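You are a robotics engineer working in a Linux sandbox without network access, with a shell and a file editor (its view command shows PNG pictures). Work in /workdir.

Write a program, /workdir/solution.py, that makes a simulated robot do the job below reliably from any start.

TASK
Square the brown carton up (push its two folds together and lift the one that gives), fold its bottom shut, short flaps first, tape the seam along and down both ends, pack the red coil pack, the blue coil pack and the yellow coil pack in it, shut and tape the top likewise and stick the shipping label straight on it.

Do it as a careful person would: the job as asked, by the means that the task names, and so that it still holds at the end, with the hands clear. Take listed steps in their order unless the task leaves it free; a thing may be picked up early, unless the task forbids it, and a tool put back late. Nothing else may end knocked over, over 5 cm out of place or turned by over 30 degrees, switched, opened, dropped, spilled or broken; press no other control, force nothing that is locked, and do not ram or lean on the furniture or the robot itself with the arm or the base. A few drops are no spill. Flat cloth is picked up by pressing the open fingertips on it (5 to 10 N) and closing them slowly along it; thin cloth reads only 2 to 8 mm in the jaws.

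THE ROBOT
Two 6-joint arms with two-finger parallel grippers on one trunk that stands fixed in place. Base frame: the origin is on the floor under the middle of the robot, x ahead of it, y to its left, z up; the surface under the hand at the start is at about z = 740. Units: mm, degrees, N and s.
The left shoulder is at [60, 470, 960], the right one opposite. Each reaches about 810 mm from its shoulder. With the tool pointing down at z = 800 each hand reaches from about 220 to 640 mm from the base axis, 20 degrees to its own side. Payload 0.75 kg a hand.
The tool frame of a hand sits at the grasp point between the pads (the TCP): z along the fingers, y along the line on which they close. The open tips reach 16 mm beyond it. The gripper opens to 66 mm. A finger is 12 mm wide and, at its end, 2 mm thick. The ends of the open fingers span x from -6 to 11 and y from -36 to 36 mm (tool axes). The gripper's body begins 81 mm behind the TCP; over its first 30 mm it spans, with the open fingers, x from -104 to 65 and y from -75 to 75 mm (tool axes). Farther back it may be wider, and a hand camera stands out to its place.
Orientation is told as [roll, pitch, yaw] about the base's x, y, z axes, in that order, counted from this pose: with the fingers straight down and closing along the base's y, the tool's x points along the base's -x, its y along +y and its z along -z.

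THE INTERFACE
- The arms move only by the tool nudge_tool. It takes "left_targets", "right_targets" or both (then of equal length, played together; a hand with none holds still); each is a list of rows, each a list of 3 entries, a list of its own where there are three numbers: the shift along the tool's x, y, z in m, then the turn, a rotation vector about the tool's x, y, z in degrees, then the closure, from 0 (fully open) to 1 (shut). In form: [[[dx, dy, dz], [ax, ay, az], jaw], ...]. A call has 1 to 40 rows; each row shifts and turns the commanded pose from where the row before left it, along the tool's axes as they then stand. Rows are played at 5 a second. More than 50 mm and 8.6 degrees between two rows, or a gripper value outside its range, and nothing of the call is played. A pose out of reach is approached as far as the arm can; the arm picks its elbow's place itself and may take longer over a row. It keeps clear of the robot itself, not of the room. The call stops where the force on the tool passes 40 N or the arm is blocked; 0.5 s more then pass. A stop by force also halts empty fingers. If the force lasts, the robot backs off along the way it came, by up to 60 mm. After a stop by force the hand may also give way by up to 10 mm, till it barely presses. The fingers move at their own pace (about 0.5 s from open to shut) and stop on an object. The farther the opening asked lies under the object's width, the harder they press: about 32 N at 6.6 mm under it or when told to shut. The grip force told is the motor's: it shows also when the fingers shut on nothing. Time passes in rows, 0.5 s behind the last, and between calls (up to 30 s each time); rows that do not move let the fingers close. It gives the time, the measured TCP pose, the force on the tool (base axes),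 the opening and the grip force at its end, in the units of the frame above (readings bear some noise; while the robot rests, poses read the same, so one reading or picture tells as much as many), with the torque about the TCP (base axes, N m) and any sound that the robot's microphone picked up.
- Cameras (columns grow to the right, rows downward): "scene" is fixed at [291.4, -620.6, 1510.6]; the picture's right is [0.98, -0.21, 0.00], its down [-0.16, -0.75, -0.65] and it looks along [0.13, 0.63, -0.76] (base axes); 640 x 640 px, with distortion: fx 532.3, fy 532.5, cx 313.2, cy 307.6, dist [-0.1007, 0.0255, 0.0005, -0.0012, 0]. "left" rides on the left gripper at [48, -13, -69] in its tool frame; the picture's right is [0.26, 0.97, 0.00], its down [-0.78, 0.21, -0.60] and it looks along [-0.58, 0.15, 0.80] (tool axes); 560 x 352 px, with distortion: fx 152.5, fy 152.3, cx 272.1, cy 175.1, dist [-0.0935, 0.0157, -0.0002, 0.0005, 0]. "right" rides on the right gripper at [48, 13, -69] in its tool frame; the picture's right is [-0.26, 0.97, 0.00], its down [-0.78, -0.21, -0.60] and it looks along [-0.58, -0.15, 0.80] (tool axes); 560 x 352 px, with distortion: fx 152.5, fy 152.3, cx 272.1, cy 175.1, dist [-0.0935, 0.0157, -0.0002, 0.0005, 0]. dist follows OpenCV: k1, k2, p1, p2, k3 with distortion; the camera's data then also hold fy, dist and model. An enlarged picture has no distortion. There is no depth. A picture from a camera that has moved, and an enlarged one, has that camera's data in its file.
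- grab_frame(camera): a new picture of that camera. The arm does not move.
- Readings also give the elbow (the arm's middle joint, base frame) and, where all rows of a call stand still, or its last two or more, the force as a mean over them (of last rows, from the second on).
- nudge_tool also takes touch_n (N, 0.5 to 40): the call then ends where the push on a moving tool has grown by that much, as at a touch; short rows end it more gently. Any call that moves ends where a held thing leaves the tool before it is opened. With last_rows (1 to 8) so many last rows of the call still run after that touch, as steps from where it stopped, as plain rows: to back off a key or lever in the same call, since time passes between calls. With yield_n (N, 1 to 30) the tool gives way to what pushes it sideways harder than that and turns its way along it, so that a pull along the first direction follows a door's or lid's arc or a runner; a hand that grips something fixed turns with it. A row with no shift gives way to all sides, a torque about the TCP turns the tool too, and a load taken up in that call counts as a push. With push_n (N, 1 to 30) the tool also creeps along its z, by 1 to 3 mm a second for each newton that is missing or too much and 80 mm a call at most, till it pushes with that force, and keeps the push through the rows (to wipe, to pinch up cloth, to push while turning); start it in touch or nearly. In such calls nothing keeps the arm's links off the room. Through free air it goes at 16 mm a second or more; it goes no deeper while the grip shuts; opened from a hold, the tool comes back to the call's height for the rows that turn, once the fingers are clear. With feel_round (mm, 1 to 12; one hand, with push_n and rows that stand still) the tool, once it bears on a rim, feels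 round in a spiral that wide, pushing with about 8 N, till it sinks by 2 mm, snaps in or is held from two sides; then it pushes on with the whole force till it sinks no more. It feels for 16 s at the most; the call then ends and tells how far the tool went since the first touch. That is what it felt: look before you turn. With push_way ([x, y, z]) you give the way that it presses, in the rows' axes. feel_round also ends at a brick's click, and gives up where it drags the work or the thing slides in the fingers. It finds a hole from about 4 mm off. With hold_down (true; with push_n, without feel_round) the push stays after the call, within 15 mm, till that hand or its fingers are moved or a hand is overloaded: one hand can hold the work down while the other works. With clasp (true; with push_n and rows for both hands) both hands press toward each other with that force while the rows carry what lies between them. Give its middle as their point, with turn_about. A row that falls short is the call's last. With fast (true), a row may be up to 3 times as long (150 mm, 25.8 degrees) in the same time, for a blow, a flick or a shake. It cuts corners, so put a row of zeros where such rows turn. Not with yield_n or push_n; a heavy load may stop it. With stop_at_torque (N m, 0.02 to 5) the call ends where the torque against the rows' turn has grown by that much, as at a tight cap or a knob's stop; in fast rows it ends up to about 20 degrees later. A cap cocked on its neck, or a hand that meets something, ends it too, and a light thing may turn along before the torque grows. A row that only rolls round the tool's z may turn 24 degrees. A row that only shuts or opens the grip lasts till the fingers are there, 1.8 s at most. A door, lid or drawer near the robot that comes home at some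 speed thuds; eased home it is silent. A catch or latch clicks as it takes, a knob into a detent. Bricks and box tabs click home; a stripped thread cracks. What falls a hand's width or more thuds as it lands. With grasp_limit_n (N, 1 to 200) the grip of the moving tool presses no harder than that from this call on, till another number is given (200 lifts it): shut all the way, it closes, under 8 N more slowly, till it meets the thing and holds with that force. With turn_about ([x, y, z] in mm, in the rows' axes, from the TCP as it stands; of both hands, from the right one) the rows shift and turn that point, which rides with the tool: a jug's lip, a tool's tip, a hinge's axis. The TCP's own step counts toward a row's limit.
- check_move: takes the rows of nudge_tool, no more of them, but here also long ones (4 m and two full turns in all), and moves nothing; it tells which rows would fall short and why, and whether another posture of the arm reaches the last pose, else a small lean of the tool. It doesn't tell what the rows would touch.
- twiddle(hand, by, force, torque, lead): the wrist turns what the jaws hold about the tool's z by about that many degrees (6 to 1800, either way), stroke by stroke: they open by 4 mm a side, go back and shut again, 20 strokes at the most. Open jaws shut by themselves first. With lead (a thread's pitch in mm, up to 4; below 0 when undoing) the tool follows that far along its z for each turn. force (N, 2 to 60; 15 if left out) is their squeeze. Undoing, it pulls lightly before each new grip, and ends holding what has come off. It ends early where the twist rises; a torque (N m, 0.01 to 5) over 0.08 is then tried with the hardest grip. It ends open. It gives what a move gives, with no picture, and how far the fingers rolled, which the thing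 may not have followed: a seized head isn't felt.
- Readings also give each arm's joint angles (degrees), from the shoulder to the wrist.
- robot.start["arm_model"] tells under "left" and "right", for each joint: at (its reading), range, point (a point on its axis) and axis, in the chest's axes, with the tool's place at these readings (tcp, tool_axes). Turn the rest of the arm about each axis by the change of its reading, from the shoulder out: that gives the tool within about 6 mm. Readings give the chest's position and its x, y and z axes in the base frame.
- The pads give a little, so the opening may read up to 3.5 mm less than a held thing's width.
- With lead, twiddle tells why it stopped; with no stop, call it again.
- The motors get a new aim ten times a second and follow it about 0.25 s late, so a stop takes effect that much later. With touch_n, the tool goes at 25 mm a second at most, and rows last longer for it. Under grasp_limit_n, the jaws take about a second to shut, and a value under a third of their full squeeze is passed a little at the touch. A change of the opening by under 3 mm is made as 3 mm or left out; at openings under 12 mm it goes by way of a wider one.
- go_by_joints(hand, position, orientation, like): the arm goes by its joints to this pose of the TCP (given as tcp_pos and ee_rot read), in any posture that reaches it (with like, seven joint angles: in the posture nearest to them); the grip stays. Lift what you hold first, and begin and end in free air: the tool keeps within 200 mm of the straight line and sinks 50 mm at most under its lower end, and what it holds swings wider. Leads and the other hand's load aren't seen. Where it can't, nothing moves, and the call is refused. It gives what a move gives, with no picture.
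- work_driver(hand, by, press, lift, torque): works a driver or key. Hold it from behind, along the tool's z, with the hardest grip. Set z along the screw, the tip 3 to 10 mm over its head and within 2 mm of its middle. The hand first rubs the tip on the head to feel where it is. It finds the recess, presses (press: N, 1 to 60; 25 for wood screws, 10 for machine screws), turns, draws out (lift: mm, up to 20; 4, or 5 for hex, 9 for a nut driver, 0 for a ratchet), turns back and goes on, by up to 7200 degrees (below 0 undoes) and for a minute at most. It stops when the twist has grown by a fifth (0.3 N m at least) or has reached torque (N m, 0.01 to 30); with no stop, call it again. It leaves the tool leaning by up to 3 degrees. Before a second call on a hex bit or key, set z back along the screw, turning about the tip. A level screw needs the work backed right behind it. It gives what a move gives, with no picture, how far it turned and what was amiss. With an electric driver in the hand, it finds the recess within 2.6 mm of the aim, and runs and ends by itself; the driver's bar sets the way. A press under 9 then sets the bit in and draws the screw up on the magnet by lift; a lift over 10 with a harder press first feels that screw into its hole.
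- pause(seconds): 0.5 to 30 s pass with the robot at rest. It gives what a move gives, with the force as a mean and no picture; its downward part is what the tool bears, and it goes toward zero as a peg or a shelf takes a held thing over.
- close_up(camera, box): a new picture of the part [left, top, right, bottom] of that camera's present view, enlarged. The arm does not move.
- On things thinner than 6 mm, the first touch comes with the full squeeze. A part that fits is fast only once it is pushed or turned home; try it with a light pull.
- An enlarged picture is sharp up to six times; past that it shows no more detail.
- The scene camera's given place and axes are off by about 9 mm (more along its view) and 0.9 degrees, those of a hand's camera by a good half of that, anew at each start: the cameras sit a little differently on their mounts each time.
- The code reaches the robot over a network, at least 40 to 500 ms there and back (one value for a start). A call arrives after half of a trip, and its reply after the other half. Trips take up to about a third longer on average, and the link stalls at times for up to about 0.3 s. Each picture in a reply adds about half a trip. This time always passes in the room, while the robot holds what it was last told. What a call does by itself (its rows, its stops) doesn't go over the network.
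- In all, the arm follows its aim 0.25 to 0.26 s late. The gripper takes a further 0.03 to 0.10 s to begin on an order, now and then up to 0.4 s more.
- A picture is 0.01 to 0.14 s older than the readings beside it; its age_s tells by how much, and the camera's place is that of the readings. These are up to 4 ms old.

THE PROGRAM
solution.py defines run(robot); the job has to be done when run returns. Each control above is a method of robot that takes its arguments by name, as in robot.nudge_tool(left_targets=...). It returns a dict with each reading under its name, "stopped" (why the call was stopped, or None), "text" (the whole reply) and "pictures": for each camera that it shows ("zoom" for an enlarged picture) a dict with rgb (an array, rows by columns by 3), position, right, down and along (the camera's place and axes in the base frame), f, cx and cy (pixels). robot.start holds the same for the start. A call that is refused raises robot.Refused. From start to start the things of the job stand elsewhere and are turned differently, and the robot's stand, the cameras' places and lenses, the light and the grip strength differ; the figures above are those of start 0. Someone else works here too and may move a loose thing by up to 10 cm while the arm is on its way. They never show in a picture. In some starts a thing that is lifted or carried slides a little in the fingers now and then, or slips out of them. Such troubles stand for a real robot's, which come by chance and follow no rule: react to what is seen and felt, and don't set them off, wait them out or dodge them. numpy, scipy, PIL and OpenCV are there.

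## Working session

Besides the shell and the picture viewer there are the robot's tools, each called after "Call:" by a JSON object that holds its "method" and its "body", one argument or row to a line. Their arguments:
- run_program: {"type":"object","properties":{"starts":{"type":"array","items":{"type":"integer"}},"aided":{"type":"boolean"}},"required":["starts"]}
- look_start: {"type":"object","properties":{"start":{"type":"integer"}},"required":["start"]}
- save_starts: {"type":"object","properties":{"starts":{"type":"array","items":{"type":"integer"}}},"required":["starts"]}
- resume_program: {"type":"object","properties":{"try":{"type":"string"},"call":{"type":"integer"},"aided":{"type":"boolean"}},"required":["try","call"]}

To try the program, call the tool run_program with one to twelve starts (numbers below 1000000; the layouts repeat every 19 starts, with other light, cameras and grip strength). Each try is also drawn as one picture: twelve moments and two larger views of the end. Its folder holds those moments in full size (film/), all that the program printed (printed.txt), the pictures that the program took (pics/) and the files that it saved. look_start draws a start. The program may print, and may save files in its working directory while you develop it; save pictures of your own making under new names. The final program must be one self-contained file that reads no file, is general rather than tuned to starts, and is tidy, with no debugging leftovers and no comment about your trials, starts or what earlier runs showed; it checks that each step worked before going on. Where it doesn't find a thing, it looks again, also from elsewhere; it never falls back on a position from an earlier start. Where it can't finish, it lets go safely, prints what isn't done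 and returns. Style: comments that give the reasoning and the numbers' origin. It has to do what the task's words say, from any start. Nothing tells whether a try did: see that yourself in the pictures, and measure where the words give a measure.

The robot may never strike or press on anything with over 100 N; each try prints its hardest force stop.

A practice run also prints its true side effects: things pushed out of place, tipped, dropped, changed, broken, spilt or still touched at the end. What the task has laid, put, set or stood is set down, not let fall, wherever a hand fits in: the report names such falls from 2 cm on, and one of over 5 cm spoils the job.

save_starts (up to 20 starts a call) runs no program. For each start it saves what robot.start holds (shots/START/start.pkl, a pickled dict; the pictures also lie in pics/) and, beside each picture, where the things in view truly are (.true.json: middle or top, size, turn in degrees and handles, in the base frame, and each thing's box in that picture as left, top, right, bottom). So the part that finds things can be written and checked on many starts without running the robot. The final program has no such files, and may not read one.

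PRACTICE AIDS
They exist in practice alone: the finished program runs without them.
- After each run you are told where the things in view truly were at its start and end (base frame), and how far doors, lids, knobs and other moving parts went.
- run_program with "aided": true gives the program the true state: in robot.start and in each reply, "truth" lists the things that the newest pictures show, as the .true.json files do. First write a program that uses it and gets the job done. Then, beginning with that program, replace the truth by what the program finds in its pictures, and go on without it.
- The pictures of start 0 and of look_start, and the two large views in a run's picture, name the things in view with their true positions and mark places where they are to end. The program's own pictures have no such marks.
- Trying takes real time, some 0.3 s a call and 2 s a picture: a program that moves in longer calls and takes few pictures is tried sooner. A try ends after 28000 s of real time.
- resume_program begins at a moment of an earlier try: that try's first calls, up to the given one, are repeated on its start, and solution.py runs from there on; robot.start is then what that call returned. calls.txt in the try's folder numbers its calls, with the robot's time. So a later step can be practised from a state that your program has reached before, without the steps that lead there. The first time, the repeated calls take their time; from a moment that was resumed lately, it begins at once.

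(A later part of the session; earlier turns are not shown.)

```bash
cd /workdir; cat parts/80_job.py
```

```text
# ----------------------------------------------------------------------------------- the job

# Each thing in the middle of the part of the table where the search for it begins, the masks that
# it is known by, and the hand on whose side it lies.
Sought = namedtuple('Sought', 'thing masks hand')
SOUGHT = {'gun': Sought(GUN.moved(400, -560, -90), gun_masks, 'right'),
          'label': Sought(LABEL.moved(600, -290, 0), label_masks, 'right'),
          **{colour: Sought(PACK.moved(390, 220, 0), partial(pack_masks, colour=colour), 'left') for colour in COLOURS},
          'tray': Sought(TRAY, tray_masks, 'left')}
TRIES = 5


class Job:
    def __init__(self, robot):
        self.body = Body(robot)
        self.room = self.body.room
        self.things = {}
        self.handle_width = self.gun_home = self.berth = None
        self.tape_laid = self.label_laid = False
        self.gun_hold, self.pack_hold = (GUN_SWING, 0), PACK_HOLD    # how they last lay in the hand
        self.views = []                        # the last pictures of the carton
        self.or_else = []                      # how else it may stand, if a step was broken off

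    @property
    def carton(self):
        return self.things['carton']

    def note(self, name, thing):
        self.things[name] = thing
        self.room.things[name] = thing.bulk()
        return thing

    def locate(self, name, near, span, turn, views=(), hand=None):
        """Find a thing within `span` mm and `turn` degrees of `near`: in the given views, else from above,
        else from other sides and farther round."""
        masks, hand = SOUGHT[name].masks, hand or SOUGHT[name].hand
        thing = find(near, views, masks, span, turn) if views else None
        for distance, least, side in ((280, 0, None), (300, 20, 180), (360, 20, 90), (360, 20, 270)):
            if thing is None:
                self.stand_back(OTHER[hand])
                view = self.body.look_at(hand, near.shape(), distance, range(least, 55, 15), side, self.carton.shape())
                thing = find(near, [view], masks, span, turn)
                span, turn = max(span, 200), max(turn, 60)
        if thing is None:
            raise Trouble(f'the {name} is not to be seen')
        return self.note(name, thing)

    def calibration_views(self, hand, target):
        """Seven pictures of the target from postures that differ as much as they can."""
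        body = self.body
        postures = body.viewpoints(hand, target, 340, (10, 20, 30, 40))[0]
        postures = postures[(postures[:, 4] > 0) & (np.abs(postures[:, [3, 5]]).max(1) < 125)]
        if len(postures) < 7:
            raise Trouble(f'the {hand} camera cannot get round the carton')
        chosen = [body.arms[hand].aim]
        for _ in range(7):
            gaps = np.linalg.norm((postures[:, None] - chosen) * vec(2, 2, 2, 1, 1.5, 0.7), axis=2)
            chosen.append(postures[gaps.min(1).argmax()])
        views, waiting = [], chosen[1:]
        while waiting:
            waiting.sort(key=lambda q: np.abs(q - body.arms[hand].aim).sum())
            body.travel(hand, waiting.pop(0))
            views.append(body.look(hand))
        return views

    def stand_back(self, hand):
        """Raise a hand on its own side, looking down on that side of the table."""
        over_table = Pose(vec(400, -330 * SIDE[hand], 1060), FINGERS_DOWN)
        self.body.approach(hand, [gun_raised(self.things['gun'], 55, 120) if self.body.arms[hand].holds == 'gun' else over_table])

    def survey(self):
        """Learn the robot's errors on the flat carton, then find the other things and the free table."""
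        body = self.body
        views = [body.view(camera, picture) for camera, picture in body.robot.start['pictures'].items()]
        self.stand_back('right')
        for _ in range(3):
            scores = [view.mask('card') - 2.0 * view.mask('table') for view in views]
            carton = search(Carton(420, -170, -90, wall=2), views, scores, 220, 50)[0]
            views = []
            for hand in HANDS:
                views += self.calibration_views(hand, carton.point(-120 if hand == 'left' else 40, 0, 0))
                self.stand_back(hand)
                views.append(body.look(hand))
            views.append(body.look('scene'))
            errors, carton, agreement = calibrate(views, carton)
            if np.mean(np.greater(agreement, 50)) > 0.85:
                break
            # The carton was moved meanwhile, or is not where it was thought to be.
            views = [body.look(camera) for camera in (*HANDS, 'scene')]
        else:
            raise Trouble('the flat carton is not to be seen')
        body.adopt(errors)
        self.note('carton', carton)
        for name in ('gun', 'label', *COLOURS):
            thing, _, hand = SOUGHT[name]
            self.locate(name, thing, 240, 45, [view for view in views if view.camera in (hand, 'scene')])
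        packs = np.mean([(pack.x, pack.y, pack.yaw) for pack in map(self.things.get, COLOURS)], 0)
        self.locate('tray', TRAY.moved(*packs), 60, 10, [view for view in views if view.camera != 'right'])
        self.room.map_table(views)

    def measure(self, *expected):
        """Look at the carton from above and from both ends, and take note of its place and its hinges' angles.
        Of several ways that it is expected to stand, the one counts that fits best."""
        body, expected = self.body, expected or [self.carton]
        self.room.things['carton'] = sum((carton.bulk() for carton in expected), Boxes())
        free = [hand for hand, arm in body.arms.items() if not arm.holds]
        shape, yaw = expected[0].shape(), expected[0].yaw
        for span, aside, enough in ((0, 20, 0.75), (130, -20, 0.68), (200, 50, 0.6)):
            self.views = [body.look_at(free[-1], shape, 390, (0, 12, 24)),
                          body.look_at(free[-1], shape, 390, (35, 45, 55), yaw - aside),
                          body.look_at(free[0], shape, 390, (25, 35, 45, 55), yaw + 180 + aside)]
            fits = [find_carton(carton, self.views, self.room, reach) for carton in expected for reach in {0, span}]
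            found, share = max(fits, key=lambda fit: fit[1])
            if share > enough:
                self.or_else = []
                return self.note('carton', found)
        raise Trouble('the carton does not look as it should')

    def approach(self, run, name='carton'):
        """Bring the hands to the first poses of their runs, and make sure that nobody has moved the
        thing meanwhile: then a camera would see the table where it is thought to be."""
        for hand in set(HANDS) - set(run):
            self.stand_back(hand)
        for hand, poses in run.items():
            self.body.approach(hand, poses)
        points = self.things[name].shape().samples(25)
        for view in map(self.body.look, (*run, 'scene')):
            if view.read(ndimage.binary_erosion(view.mask('table'), iterations=4), points).mean() > 0.05:
                raise Trouble(f'the {name} has been moved')

    # ------------------------------------------------------------------------ squaring it up

    def grip_gun(self):
        """Take the lying gun's handle between the fingers."""
        body = self.body
        gun = self.locate('gun', self.things['gun'], 130, 40)
        self.approach({'right': [gun_pick(gun, 90, opening=OPEN), gun_pick(gun)]}, 'gun')
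        body.go('right', gun_pick(gun, 30))
        body.go('right', gun_pick(gun), step=8, settle=1)
        self.handle_width = body.grip('right', 0)
        found = find(gun, [body.look('right')], gun_masks, 60, 10) or gun
        if not 14 < self.handle_width < 28 or np.linalg.norm(found.centre - gun.centre) > 22:
            raise Trouble("the fingers missed their place on the gun's handle")
        self.gun_home = self.gun_home or gun
        return gun

    def release_gun(self, gun):
        self.body.grip('right', 54)
        self.body.go('right', gun_pick(gun, 110))
        found = self.locate('gun', gun, 130, 40, [self.body.look('right')])
        if np.linalg.norm(found.centre - gun.centre) > 25 or abs(found.yaw - gun.yaw) > 15:
            raise Trouble('the gun does not lie where it was to')

    def slide_gun(self, target):
        gun = self.grip_gun()
        self.body.go('right', gun_pick(target, 1), step=8, turn=3, settle=1)
        self.release_gun(target)

    def move_gun_aside(self):
        self.berth = gun_berth(self.room, self.gun_home or self.things['gun'], self.carton)
        self.slide_gun(self.berth)

    def place_flat_carton(self):
        """Push the flat carton to where both hands have room to square it and to take it up."""
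        def runs(carton):
            return [*squaring_runs(carton), clasp_runs(opened(carton), BOTTOM_UP, 0)]

        body = self.body
        for slack in range(3, 11):
            there, run, after = best_push(self.room, self.carton, runs)
            if run is None or room_for(self.room, runs(self.carton), HERE)[0] > min(there, 16) - slack:
                return
            (hand, (_, beside, *pushing, above)), = run.items()
            self.approach(run)
            body.go(hand, shifted(beside, Z * 5), step=10)
            # The rim is 4 to 8 mm high; the fingers stay just off the table, to which they would stick.
            fix = body.feel_down({hand: beside})[hand] + Z * 1.5
            body.go(hand, *(shifted(pose, fix) for pose in (beside, *pushing)), step=5)
            body.go(hand, above)
            self.measure(after)

    def square(self):
        """Push the folds together till the right one gives, and swing it up and well past the right angle."""
        if self.carton.wall < 8:
            self.place_flat_carton()
        body, carton, start = self.body, self.carton, self.carton.wall
        if 79 < start < 100:
            return
        self.approach(squaring_runs(carton)[0])
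        beside = {'left': fold_stop(carton, 10), 'right': fold_lifter(carton, start, 10)}
        body.move({hand: [shifted(pose, Z * 5)] for hand, pose in beside.items()}, step=10)
        # The folds are only a few mm high, and fingertips that press on the table stick to it.
        fix = {'right': np.zeros(3), **body.feel_down(beside if start < 8 else {'left': beside['left']})}

        def at_folds(left, right):
            return {'left': [shifted(pose, fix['left']) for pose in left], 'right': [shifted(pose, fix['right']) for pose in right]}

        body.move(at_folds([fold_stop(carton, 10, 1), fold_stop(carton, 3, 1), fold_stop(carton, -10, -1)],
                           [fold_lifter(carton, start, gap, up) for gap, up in ((10, 1), (3, 1), (-3, -0.5))]), step=3, settle=2)
        # The hands were sent 10 and 3 mm into their folds, and are held back by as much between them.
        found = {'left': body.left.offset @ carton.along + 10, 'right': body.right.offset @ carton.along - 3}
        if abs(found['left'] - found['right']) > 8:
            raise Trouble('the fingers are not on the folds')
        fix = {hand: fix[hand] + carton.along * found[hand] for hand in HANDS}
        # (angle to reach, N toward the hinge, N round it). Pressing toward the hinge keeps the fingers in the
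        # fold and the carton on the table; the left hand leans away from its wall, and leaves before it is met.
        for end, inward, onward in ((12, 16, 0), (30, 10, 0), (50, 8, 0), (72, 8, 0), (90, 6, 0), (110, 5, 0), (126, 4, 3), (OVERBENT, 3, 5)):
            if end > start:
                # A stretched arm's friction reads as up to 20 N more, so the left hand eases off short of the 40 N stop.
                fix['left'] -= carton.along * 0.7 * max(body.left.force - 28, 0)
                walls = np.linspace(start, end, 6)[1:]
                spoke = about(2, carton.yaw) @ about(1, -walls[2])
                body.right.push = (spoke @ vec(-inward, 0, onward), TIP_EDGE)
                if end == 90:
                    body.go('left', fold_stop(carton, 25, 30, 30), fold_stop(carton, 145, 190, 30))
                stops = [fold_stop(carton, -8, -1) if end < 50 else fold_stop(carton, -4, 0, np.interp(wall, [30, 50], [16, 30])) for wall in walls]
                paths = at_folds(stops, [fold_lifter(carton, wall) for wall in walls])
                body.move(paths if end < 90 else {'right': paths['right']}, step=6)
                if body.right.offset @ spoke[:, 0] < -9:
                    raise Trouble('the fingers slipped off the fold')
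                start = end
        body.pause(10)                         # the creases take a few seconds to set
        body.relax()
        body.go('right', *(shifted(fold_lifter(carton, wall), fix['right']) for wall in range(130, 84, -5)), step=8)
        body.shift('right', carton.along * 90 + Z * 20)
        if not 79 < self.measure(opened(carton)).wall < 100:
            raise Trouble('the carton is not square')

    def tumble(self, tumble, after):
        """Give the carton a quarter turn in the air, and set it down as `after`."""
        body, before = self.body, self.carton
        self.approach(tumbling_run(before, tumble, after))
        start, end = before.centre, after.centre
        for gap, step in ((14, 12), (0, 8)):
            body.move(both(clasp, (tumble, start, before.yaw, 0, gap)), step=step)
        # The carton's weight twists it between the fingertips, and the joints' friction may take 5 N off their squeeze.
        body.press_together((before.yaw + after.yaw) / 2, 14 if tumble is BOTTOM_UP else 12, 1.1)
        body.move(both(clasp, (tumble, start, before.yaw)), settle=4)
        if abs((body.right.offset - body.left.offset) @ before.along) > 12:
            raise Trouble('the fingers are not on the end walls')
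        self.or_else = [after]
        # At 915 the flaps' tips swing clear of the table.
        way = [(at_height(start, max(start[2] + 30, 880)), before.yaw, 0)]
        way += [(at_height(start + (end - start) * t, 915 if t < 1 else max(end[2] + 30, 860)), before.yaw + (after.yaw - before.yaw) * t, t)
                for t in np.linspace(0, 1, 7)[1:]]
        body.move(both(clasp, *((tumble, *stage) for stage in way)), step=10, turn=4)
        body.move(both(clasp, (tumble, end + Z * 10, after.yaw, 1)), step=6)
        # The table's push would add to the squeeze, and with a stretched arm's friction trip the 40 N stop.
        body.press_together(after.yaw, 7)
        body.move(both(clasp, (tumble, end - Z * 2, after.yaw, 1)), step=3, settle=1)
        body.relax()
        body.move(both(clasp, (tumble, end, after.yaw, 1, 12), (tumble, end + Z * 70, after.yaw, 1, 25)), step=8)
        self.measure(after)

    def stand_bottom_up(self):
        if self.carton.lying:
            stand = best_stand(landings(self.room, self.carton, BOTTOM_UP, Carton(0, 0, 0, lying=False), sleeve_runs), self.carton)
            self.tumble(BOTTOM_UP, replace(stand, wall=self.carton.wall))

    # ------------------------------------------------------------------------ shutting an end
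< truncated lines 261-416 >
...ht.load = (GUN_WEIGHT / 2, FINGERTIP)
        body.go('right', *(gun_raised(gun, angle, 0, tilt * angle / 55) for angle in (55, 45, 35, 25, 15, 6)), step=8)
        body.right.unload()
        body.go('right', gun_pick(self.note('gun', gun), 2), step=5, settle=2)
        self.release_gun(gun)

    def tape(self):
        """Run the gun up the right end, along the seam and down the left end, and cut. The left hand holds
        the flaps shut until the tape does, and then the carton."""
        body, carton = self.body, self.carton
        self.approach(taping_runs(carton)[0])
        roller = Roller(body, carton, self.weigh_gun(), self.handle_width)
        body.go('left', flap_holder(carton, 40), step=6)
        for up, force in ((3, 4), (0, 8)):
            body.left.push = (-Z * force, FINGERTIP)
            body.go('left', flap_holder(carton, up), step=6, settle=2)
        if abs(body.left.offset[2]) > 14:
            raise Trouble('the fingers do not hold the flaps shut')
        roller.climb()
        roller.go(-50, ON_TOP, -18, (2, 7), 2, trim=Y)
        body.left.push = NO_FORCE
        body.shift('left', Z * 15, step=5)
        body.shift('left', Z * 25 + carton.across * 40 - carton.along * 20)
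        self.note('carton', replace(carton, flaps=SHUT))
        body.approach('left', taping_runs(carton)[1]['left'])
        body.go('left', carton_holder(carton, 0), step=8)
        body.left.push = (-Z * 7, FINGERTIP)
        body.shift('left', 0, settle=3)
        roller.finish()
        self.tape_laid = True
        body.relax()
        body.shift('left', Z * 80 + Y * 40)
        body.go('right', roller.pose(ON_WALL + 37, -5, -35), roller.pose(ON_WALL + 30, 50, -15), roller.pose(0, 82, -20), step=20)

    def looks_sealed(self):
        """Untaped flaps spring up to 45 degrees. Each end needs a look from close by."""
        carton = self.carton
        if not self.tape_laid or min(carton.flaps[2:]) < 62:
            return False
        tails = [self.body.look_at(hand, block(*carton.point(side * END, 0, TOP - 20), (10, 10, 10)), 220, (50, 60), carton.yaw + 90 - 90 * side)
                 for hand, side in SIDE.items()]
        return is_taped(carton, self.views + tails)

    def seal(self):
        if not self.looks_sealed():
            self.tape_laid = False
            self.bring(range(-55, -14, 5), taping_runs, [('right', gun_cargo(gun_in_hand(GUN_SWING)))])
            self.take_gun()
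            self.tape()
            self.put_gun()
            self.measure()
            if not self.looks_sealed():
                raise Trouble('the tape does not cover the seam and both ends')
        self.tape_laid = False
        self.note('carton', replace(self.carton, flaps=SHUT))

    def return_gun(self):
        """Slide the gun back to where it was found, with the carton clear of that place."""
        self.set_for_labelling(cargo_balls(self.gun_home.bulk()))
        self.slide_gun(self.gun_home)

    # ------------------------------------------------------------------------------- packing

    def lay_on_side(self):
        """The first of two quarter turns from bottom up to top up."""
        if not self.carton.lying:
            self.bring(FACING, lambda carton: [clasp_runs(carton, BACK_DOWN, 0)])
            candidates = landings(self.room, self.carton, BACK_DOWN, Carton(0, 0, 0, flaps=SHUT), lambda carton: [clasp_runs(carton, TOP_UP, 0)])
            self.tumble(BACK_DOWN, best_stand(candidates, self.carton))

    def stand_upright(self):
        """The second: to a place that leaves room to hand the packs over."""
        if not self.carton.lying:
            return
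        upright = Carton(0, 0, 0, lying=False, other_flaps=SHUT)
        candidates = landings(self.room, self.carton, TOP_UP, upright, packing_runs)
        options = [best_stand(candidates, upright.moved(380, y, -90), 0.1) for y in (-160, -220, -280)]
        self.tumble(TOP_UP, max(options, key=lambda carton: min(relay_spot(self.room.supposing('carton', carton))[0], 12)))

    def check_hold(self, hand, colour, hold):
        """See how the pack lies in the fingers; it would not go into the carton if that were far from `hold`."""
        self.pack_hold = find_held_pack(self.body.look(hand), colour, hold)
        if self.pack_hold is None or (np.abs(self.pack_hold - hold) > vec(13, 16, 10)).any():
            self.pack_hold = hold
            raise Trouble(f'the {colour} pack is not in the fingers as it should be')

    def take_pack(self, hand, colour, hold):
        body, arm, pack = self.body, self.body.arms[hand], self.things[colour]
        self.approach(picking_run(hand, pack, hold), colour)
        # The open fingers have only 6 mm to spare on each side, hence a second look from close by.
        pack = find(pack, [body.look(hand)], SOUGHT[colour].masks, 8, 6) or pack
        at = partial(pack_grip, pack.centre, pack.axes, hold=hold)
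        body.go(hand, at(35), step=10, settle=1)
        body.go(hand, shifted(at(0), -at_height(arm.offset, 0)), step=8, settle=1)
        if not 46 < body.grip(hand, 0) < 60:
            raise Trouble(f'the fingers missed the {colour} pack')
        self.check_hold(hand, colour, hold)
        held = pack_in_hand(*self.pack_hold)
        del self.room.things[colour]
        arm.holds, arm.load, arm.cargo = colour, (PACK_WEIGHT, held.p), cargo_balls(PACK.body.placed(held.p, held.R), 27)
        body.go(hand, at(70), step=15)

    def set_pack_down(self, hand, centre, axes, height, hold):
        """Lower the held pack till it stands, and let go."""
        body, arm = self.body, self.body.arms[hand]
        above, near, down = (pack_grip(centre, axes, up, hold=hold) for up in (height, 55, -3))
        body.go(hand, near, step=12, settle=1)
        # The hand lags by some mm, which is made up for before its rail and bracket pass the flaps' edges.
        lack = -at_height(arm.offset, 0)
        body.go(hand, shifted(near, lack - Z * 10), shifted(down, lack), step=6, settle=2)
        if arm.offset[2] > 16 or arm.width < 40:
            raise Trouble('a pack has not gone down')
        arm.unload()
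        body.grip(hand, OPEN)
        body.go(hand, above, step=15)

    def park_pack(self, hand):
        """Set the held pack down where both hands reach it."""
        colour, spot = self.body.arms[hand].holds, relay_spot(self.room)[1]
        hold = find_held_pack(self.body.look(hand), colour, self.pack_hold)
        hold = self.pack_hold if hold is None else hold
        self.body.approach(hand, [pack_grip(spot.centre, spot.axes, up, hold=hold) for up in (70, 0)])
        self.set_pack_down(hand, spot.centre, spot.axes, 70, hold)
        self.note(colour, spot)

    def pack(self, colour):
        """The left hand alone reaches the tray and the right alone the carton's floor, so the pack goes by way of the table."""
        if colour not in self.room.things:
            return
        pack = self.locate(colour, self.things[colour], 130, 40)
        # Someone may have put the pack close to the carton, which then has to make way.
        hand, hold = best_grip(self.room, pack, (colour, 'tray', 'carton'))
        ways = [picking_run(hand, pack, hold)] + ([picking_run(hand, relay_spot(self.room)[1])] if hand == 'left' else [])
        self.bring(FACING, packing_runs, avoid=np.vstack([swept_by(way) for way in ways]), enough=0)
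        hand, hold = best_grip(self.room, pack, (colour, 'tray'))
        if hand == 'left' or hold is not PACK_HOLD:
            self.take_pack(hand, colour, hold)
            self.park_pack(hand)
            self.locate(colour, self.things[colour], 130, 40, hand='right')
        self.take_pack('right', colour, PACK_HOLD)
        slot = pack_slot(self.carton, SLOTS[colour])
        self.approach({'right': [pack_grip(*slot, up) for up in (170, 60, 0)]})
        # The pack may have sunk in the fingers. Only that is allowed for, since the flaps leave the hand no choice of place.
        self.check_hold('right', colour, PACK_HOLD)
        self.set_pack_down('right', *slot, 170, PACK_HOLD + np.maximum((self.pack_hold - PACK_HOLD) * Y, 0))
        self.measure()

    # ----------------------------------------------------------------------------- labelling

    def set_for_labelling(self, avoid=NO_BALLS):
        """Have the carton stand within reach, but out of the hand's way to the feeder."""
        label = self.locate('label', self.things['label'], 130, 40)
        self.bring(range(-100, -29, 10), labelling_runs, avoid=np.vstack([avoid, swept_by({'right': peeling_run(label)}) + vec(0, 0, 0, 10)]))
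        return label

    def take_label(self):
        """Pinch the end that overhangs the feeder, and peel the label up and back off its backing."""
        body, label = self.body, self.set_for_labelling()
        _, before, astride, *peeling = run = peeling_run(label)
        self.approach({'right': run}, 'label')
        body.go('right', before, step=10, settle=1)
        body.go('right', shifted(astride, -body.right.offset), step=5, settle=1)
        body.grip('right', 0)
        body.go('right', *peeling, step=5, settle=1)
        view = body.look('right')
        if view.read(view.light > BRIGHT, label.shape().samples(15)).mean() > 0.5:
            raise Trouble('the label is still on its feeder')
        body.right.holds, body.right.cargo = 'label', cargo_balls(block(0, -20, 65, (LABEL_WIDTH, 60, 100)))

    def lay_label(self, place):
        """The label hangs from the fingers. Its far end is touched down first, and the rest laid round that."""
        body = self.body
        body.go('right', label_grip(place, -3, 100, 40, 0), step=10, settle=2)
        at = partial(label_grip, place.moved(*(place.centre - body.right.offset)[:2], place.yaw), pitch=40)
        body.go('right', *(at(LABEL_LENGTH / 2 - math.sqrt(98 ** 2 - up ** 2), up, opening=0) for up in (75, 55, 30, 4)), step=4, settle=1)
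        body.right.unload()
        self.label_laid = True
        body.go('right', at(-41, 6, opening=8), settle=3)
        body.pause(2)
        # The glue clings to the lower finger, so that is eased out. With the label loose the controller
        # can be very slow, and it breaks off a call that takes too long.
        body.rows_a_call = 6
        for along in range(-44, -70, -3):
            body.go('right', at(along, 6, opening=8))
        body.go('right', at(-90, 7, opening=8), at(-100, 50, opening=8), step=10)

    def press_label(self):
        """Smooth the label down with both fingertips, along its middle and along its edges."""
        body, label = self.body, label_place(self.carton)
        for opening in (16, 54):
            wiper = partial(label_wiper, label, opening=opening)
            body.approach('right', [wiper(45, 40), wiper(-48, 0)])
            body.go('right', wiper(45, 4), step=8)
            body.right.push = (-Z * 4.5, TIP_EDGE)
            body.go('right', wiper(45, 0), settle=4)
            body.go('right', wiper(-48, 0), step=5, settle=2)
            body.relax()
            body.go('right', wiper(-48, 15), step=3)
            body.go('right', wiper(-48, 45))

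    def stick_label(self):
        if not self.label_laid:
            if not self.body.right.holds:
                self.take_label()
            self.approach(labelling_runs(self.carton)[0])
            self.lay_label(label_place(self.carton))
        self.press_label()
        label = label_place(self.measure())
        found = find(label, self.views, partial(label_masks, z=label.z), 40, 20)
        self.label_laid = found is not None
        if found is None or abs(found.yaw - label.yaw) > 5:
            raise Trouble('the label is not seen straight on the carton')

    # ------------------------------------------------------------------------- the whole job

    def withdraw(self):
        for hand in HANDS:
            self.stand_back(hand)

    def recover(self):
        """After a step has gone wrong: get the hands free, see how the carton stands, and put the gun or a pack down."""
        body = self.body
        body.relax()
        for hand, arm in body.arms.items():
            if arm.holds not in (None, 'label') and arm.width < 10:
                # It has slipped out, so it is to be sought below the hand.
                self.note(arm.holds, self.things[arm.holds].moved(*arm.tip[:2], self.things[arm.holds].yaw))
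                arm.unload()
            with contextlib.suppress(Trouble):
                body.back_off(hand)
        self.withdraw()
        if 'carton' in self.things:
            self.measure(self.carton, *self.or_else)
            self.withdraw()
        self.put_down()

    def put_down(self):
        for hand, arm in self.body.arms.items():
            if arm.holds == 'gun':
                self.put_gun()
            elif arm.holds in COLOURS:
                self.park_pack(hand)

    def put_label_back(self):
        if self.body.right.holds == 'label':
            self.body.approach('right', [label_grip(self.things['label'], along, up, 40, 0) for along, up in ((-3, 130), (-41, 4))])
            self.lay_label(self.things['label'])

    def attempt(self, what, step):
        """Each step begins from what is seen, so it can be begun again; it is then planned with more clearance."""
        for again in range(TRIES):
            self.room.caution = 4 * again
            try:
                if again:
                    self.recover()
                step()
                return True
            except Trouble as trouble:
                print(f'{what}: {trouble}')
        return False

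    def give_up(self):
        """Let go of everything, even if the carton can no longer be made out."""
        for step in (self.recover, self.put_down, self.put_label_back, self.withdraw):
            with contextlib.suppress(Trouble):
                step()

    def steps(self):
        def shutting(end):
            return [(f"fold the {end}'s short flaps", self.crease), (f"fold the {end}'s long flaps", self.fold),
                    (f'tape the {end}', self.seal)]

        return [('find the things', self.survey), ('move the gun aside', self.move_gun_aside), ('square the carton up', self.square),
                ('stand it bottom up', self.stand_bottom_up), *shutting('bottom'),
                ('lay it on its side', self.lay_on_side), ('stand it upright', self.stand_upright),
                *((f'pack the {colour} pack', partial(self.pack, colour)) for colour in COLOURS), *shutting('top'),
                ('put the gun back', self.return_gun), ('stick the label on', self.stick_label), ('take the hands away', self.withdraw)]


def run(robot):
    job = Job(robot)
    steps = job.steps()
    for done, (what, step) in enumerate(steps):
        if not job.attempt(what, step):
            job.give_up()
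            print('Not done:', '; '.join(what for what, _ in steps[done:]))
            return
    print('The carton is packed, taped and labelled.')
```

```bash
cd /workdir; sed -n 260,418p parts/80_job.py
```

```text
    # ------------------------------------------------------------------------ shutting an end

    def true_up(self, stand, wall):
        """Clasp the open sleeve, shear it to the angle `wall`, and carry it to the stand."""
        body, carton, stand = self.body, self.carton, replace(stand, wall=wall)
        self.approach(both(sleeve_clasp, (carton, 22, 50), (carton,), (stand,), (stand, 22, 50)))
        body.move(both(sleeve_clasp, (carton, 14)), step=12)
        body.move(both(sleeve_clasp, (carton,)), step=8)
        body.press_together(carton.yaw, 11, 1.1)
        body.move(both(sleeve_clasp, (carton,)), settle=4)
        body.move(both(sleeve_clasp, (carton, 0, 8), (stand, 0, 8), (stand, 0, -3)), step=6, turn=2, settle=3)
        body.relax()
        body.move(both(sleeve_clasp, (stand, 12), (stand, 22, 50)), step=8)
        self.measure(replace(stand, wall=90))

    def set_for_folding(self):
        """Have the carton stand where there is room to fold it. While both ends are open it shears, and more
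        than 2.5 degrees out of square the short flaps would catch on the long ones."""
        if self.carton.other_flaps == SHUT:
            return self.bring(FACING, folding_runs)
        wall = 90
        for slack in (4, 6, 8, 10, 12):
            stand, skew = replace(self.carton, wall=90), self.carton.wall - 90
            if min(room_for(self.room, folding_runs(stand), HERE), room_for_carton(self.room, stand, HERE))[0] < 8 - slack:
                stand = best_stand(stands(self.room, stand, FACING, sleeve_runs), stand, 0.1)
            elif abs(skew) < 2.5:
                return self.carton
            # The walls spring back a little, so what one squeeze lacked is added to the next.
            wall -= skew * (0.25 if wall == 90 else 0.8)
            self.true_up(stand, wall)
        raise Trouble('the carton does not stay square')

    def crease(self):
        """Bend both short flaps in as far as they go, and hold them there. They spring back to about 72 degrees."""
        body, carton = self.body, self.set_for_folding()
        self.approach(folding_runs(carton)[0])
        body.move(both(short_flap, (carton, 0, 8)), step=15)
        for start, end, force in ((0, 50, 2), (50, 95, 2.5), (95, 120, 4)):
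            for hand, arm in body.arms.items():
                arm.push = ((-SIDE[hand] * carton.along * cos(end) - Z * sin(end)) * force, FINGERTIP)
            body.move(both(short_flap, *((carton, angle) for angle in np.linspace(start, end, 4))), step=8, settle=1)
        body.pause(8)
        body.relax()
        body.move(both(short_flap, *((carton, angle, 8) for angle in np.linspace(120, 36, 5))), step=12)
        body.move({hand: [shifted(arm.goal, Z * 50 + SIDE[hand] * carton.along * 60)] for hand, arm in body.arms.items()})
        if min(self.measure(replace(carton, flaps=(72, 72, 0, 0))).flaps[:2]) < 58:
            raise Trouble('a short flap is not creased')

    def pinch_flap(self, hand, angle):
        body = self.body
        body.go(hand, long_flap(hand, self.carton, angle, 0, 50), step=12)
        if body.grip(hand, 0) < 1.2:
            raise Trouble('the fingers missed a long flap')

    def bend_flap(self, hand, start, end, force):
        arm = self.body.arms[hand]
        arm.push = (-Z * force, FINGERTIP)
        angles = np.linspace(start, end, int(abs(end - start)) // 7 + 2)
        self.body.go(hand, *(long_flap(hand, self.carton, angle) for angle in angles), step=6, turn=3)
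        if arm.width < 1.2 or np.linalg.norm(arm.offset) > 22:
            raise Trouble('a long flap does not follow the fingers')

    def fold(self):
        """Fold the long flaps over the short ones. Those stand up far enough to jam them, so the right
        hand holds them down until the far flap has them covered."""
        body, carton = self.body, self.set_for_folding()
        near, far = np.clip(carton.flaps[2:], 0, 50)
        _, wedging, pinching = folding_runs(carton)
        if far < 20:
            self.approach({**wedging, 'left': pinching['left']})
            body.go('right', wedge(carton, 12, 50), step=15)
            body.grip('right', OPEN)
            body.right.push = (-Z * 2, FINGERTIP)
            body.go('right', wedge(carton, -18), step=4, settle=2)
        else:
            self.approach({'left': [long_flap('left', carton, far, 60, 50), *pinching['left']]})
        self.pinch_flap('left', far)
        self.bend_flap('left', far, 60, 3)
        if far < 20:
            body.right.push = NO_FORCE
            body.go('right', wedge(carton, -18, 40), wedge(carton, 100, 40), step=15)
        self.bend_flap('left', 60, CREASED, 3)
        body.approach('right', [long_flap('right', carton, near, 60, 50), *pinching['right']])
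        self.pinch_flap('right', near)
        self.bend_flap('right', near, 52, 3)
        self.bend_flap('left', CREASED, 48, 1)    # out of the way of the right hand's lower finger
        self.bend_flap('right', 52, CREASED, 4)
        body.pause(6)
        body.relax()
        for state in ((50, 0, 0), (46, 0, 25), (46, 60, 25)):
            body.move(both(long_flap, (carton, *state)), step=10, settle=1)
        if min(self.measure(replace(carton, flaps=LOOSE)).flaps[2:]) < 20:
            raise Trouble('a long flap is not creased')

    def slide(self, *stops):
        """Slide the standing carton through the stops between the hands. They are slippery, so it follows
        only along its length or turning on the spot."""
        body, way = self.body, [self.carton]
        for stop in stops:
            begin, end = ((carton.x, carton.y, carton.yaw) for carton in (way[-1], stop))
            way += [stop.moved(*place) for place in np.linspace(begin, end, int(abs(end[2] - begin[2])) // 15 + 2)[1:]]
        self.approach({hand: squeeze_runs(way[0])[hand] + [squeeze(hand, carton) for carton in way] for hand in HANDS})
        body.move(both(squeeze, (way[0], 15)))
        body.move(both(squeeze, (way[0],)), step=8)
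        for before, after in itertools.pairwise(way):
            body.press_together((before.yaw + after.yaw) / 2, 6)
            body.move(both(squeeze, (after,)), step=10, turn=4, settle=3 * (before is way[0]))
        body.relax()
        body.move(both(squeeze, (way[-1], 15), (way[-1], 20, 60)))
        self.measure(way[-1])

    def bring(self, yaws, runs_for, cargo=(), avoid=NO_BALLS, enough=10):
        """Slide the carton to where there is room for runs_for(carton), unless it stands there."""
        for slack in (3, 6, 9):
            here = min(room_for(self.room, runs_for(self.carton), HERE, cargo), room_for_carton(self.room, self.carton, HERE, avoid))[0]
            there, stops = (here, ()) if here > enough else best_slide(self.room, self.carton, yaws, runs_for, cargo, avoid)
            if here > there - slack:
                break
            self.slide(*stops)
        return self.carton

    # -------------------------------------------------------------------------------- taping

    def weigh_gun(self):
        """See how the gun lies in the hand, and have the arm allow for it. Returns its swing and slide."""
        arm = self.body.right
        self.gun_hold = find_held_gun(self.body.look('right')) or self.gun_hold
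        if arm.width < 10:
            raise Trouble('the gun is not in the hand')
        held = gun_in_hand(*self.gun_hold)
        arm.load, arm.cargo = (GUN_WEIGHT, held.p + held.R @ GUN_BALANCE), gun_cargo(held)
        return self.gun_hold

    def take_gun(self):
        """Lift the gun and let it swing down in the fingers. It stops at about 53 degrees from the level,
        so tilting the hand adds to the swing."""
        body, gun = self.body, self.grip_gun()
        del self.room.things['gun']
        body.right.holds, body.right.load = 'gun', (GUN_WEIGHT / 2, FINGERTIP)
        body.go('right', *(gun_raised(gun, angle) for angle in (15, 30, 45)), step=12)
        body.right.load = (GUN_WEIGHT, Z * 110)
        tilt = 0
        for _ in range(4):
            body.go('right', gun_raised(gun, 50, 80, tilt), step=15, turn=3, settle=3)
            missing = GUN_SWING - self.weigh_gun()[0]
            if missing < 3:
                break
            tilt = min(tilt + missing, 45)
        body.go('right', gun_raised(gun, 50, 80))

    def put_gun(self):
        """Stand the gun on its nose and lay it down about that, in its berth."""
        body, gun = self.body, self.berth
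        tilt = max(self.weigh_gun()[0] - 55, 0)
        body.approach('right', [gun_raised(gun, 55, 70), gun_raised(gun, 55, 0, tilt), gun_pick(gun)])
        body.go('right', gun_raised(gun, 55, 15, tilt), step=12)
        body.right.load = (GUN_WEIGHT / 2, FINGERTIP)
        body.go('right', *(gun_raised(gun, angle, 0, tilt * angle / 55) for angle in (55, 45, 35, 25, 15, 6)), step=8)
        body.right.unload()
```

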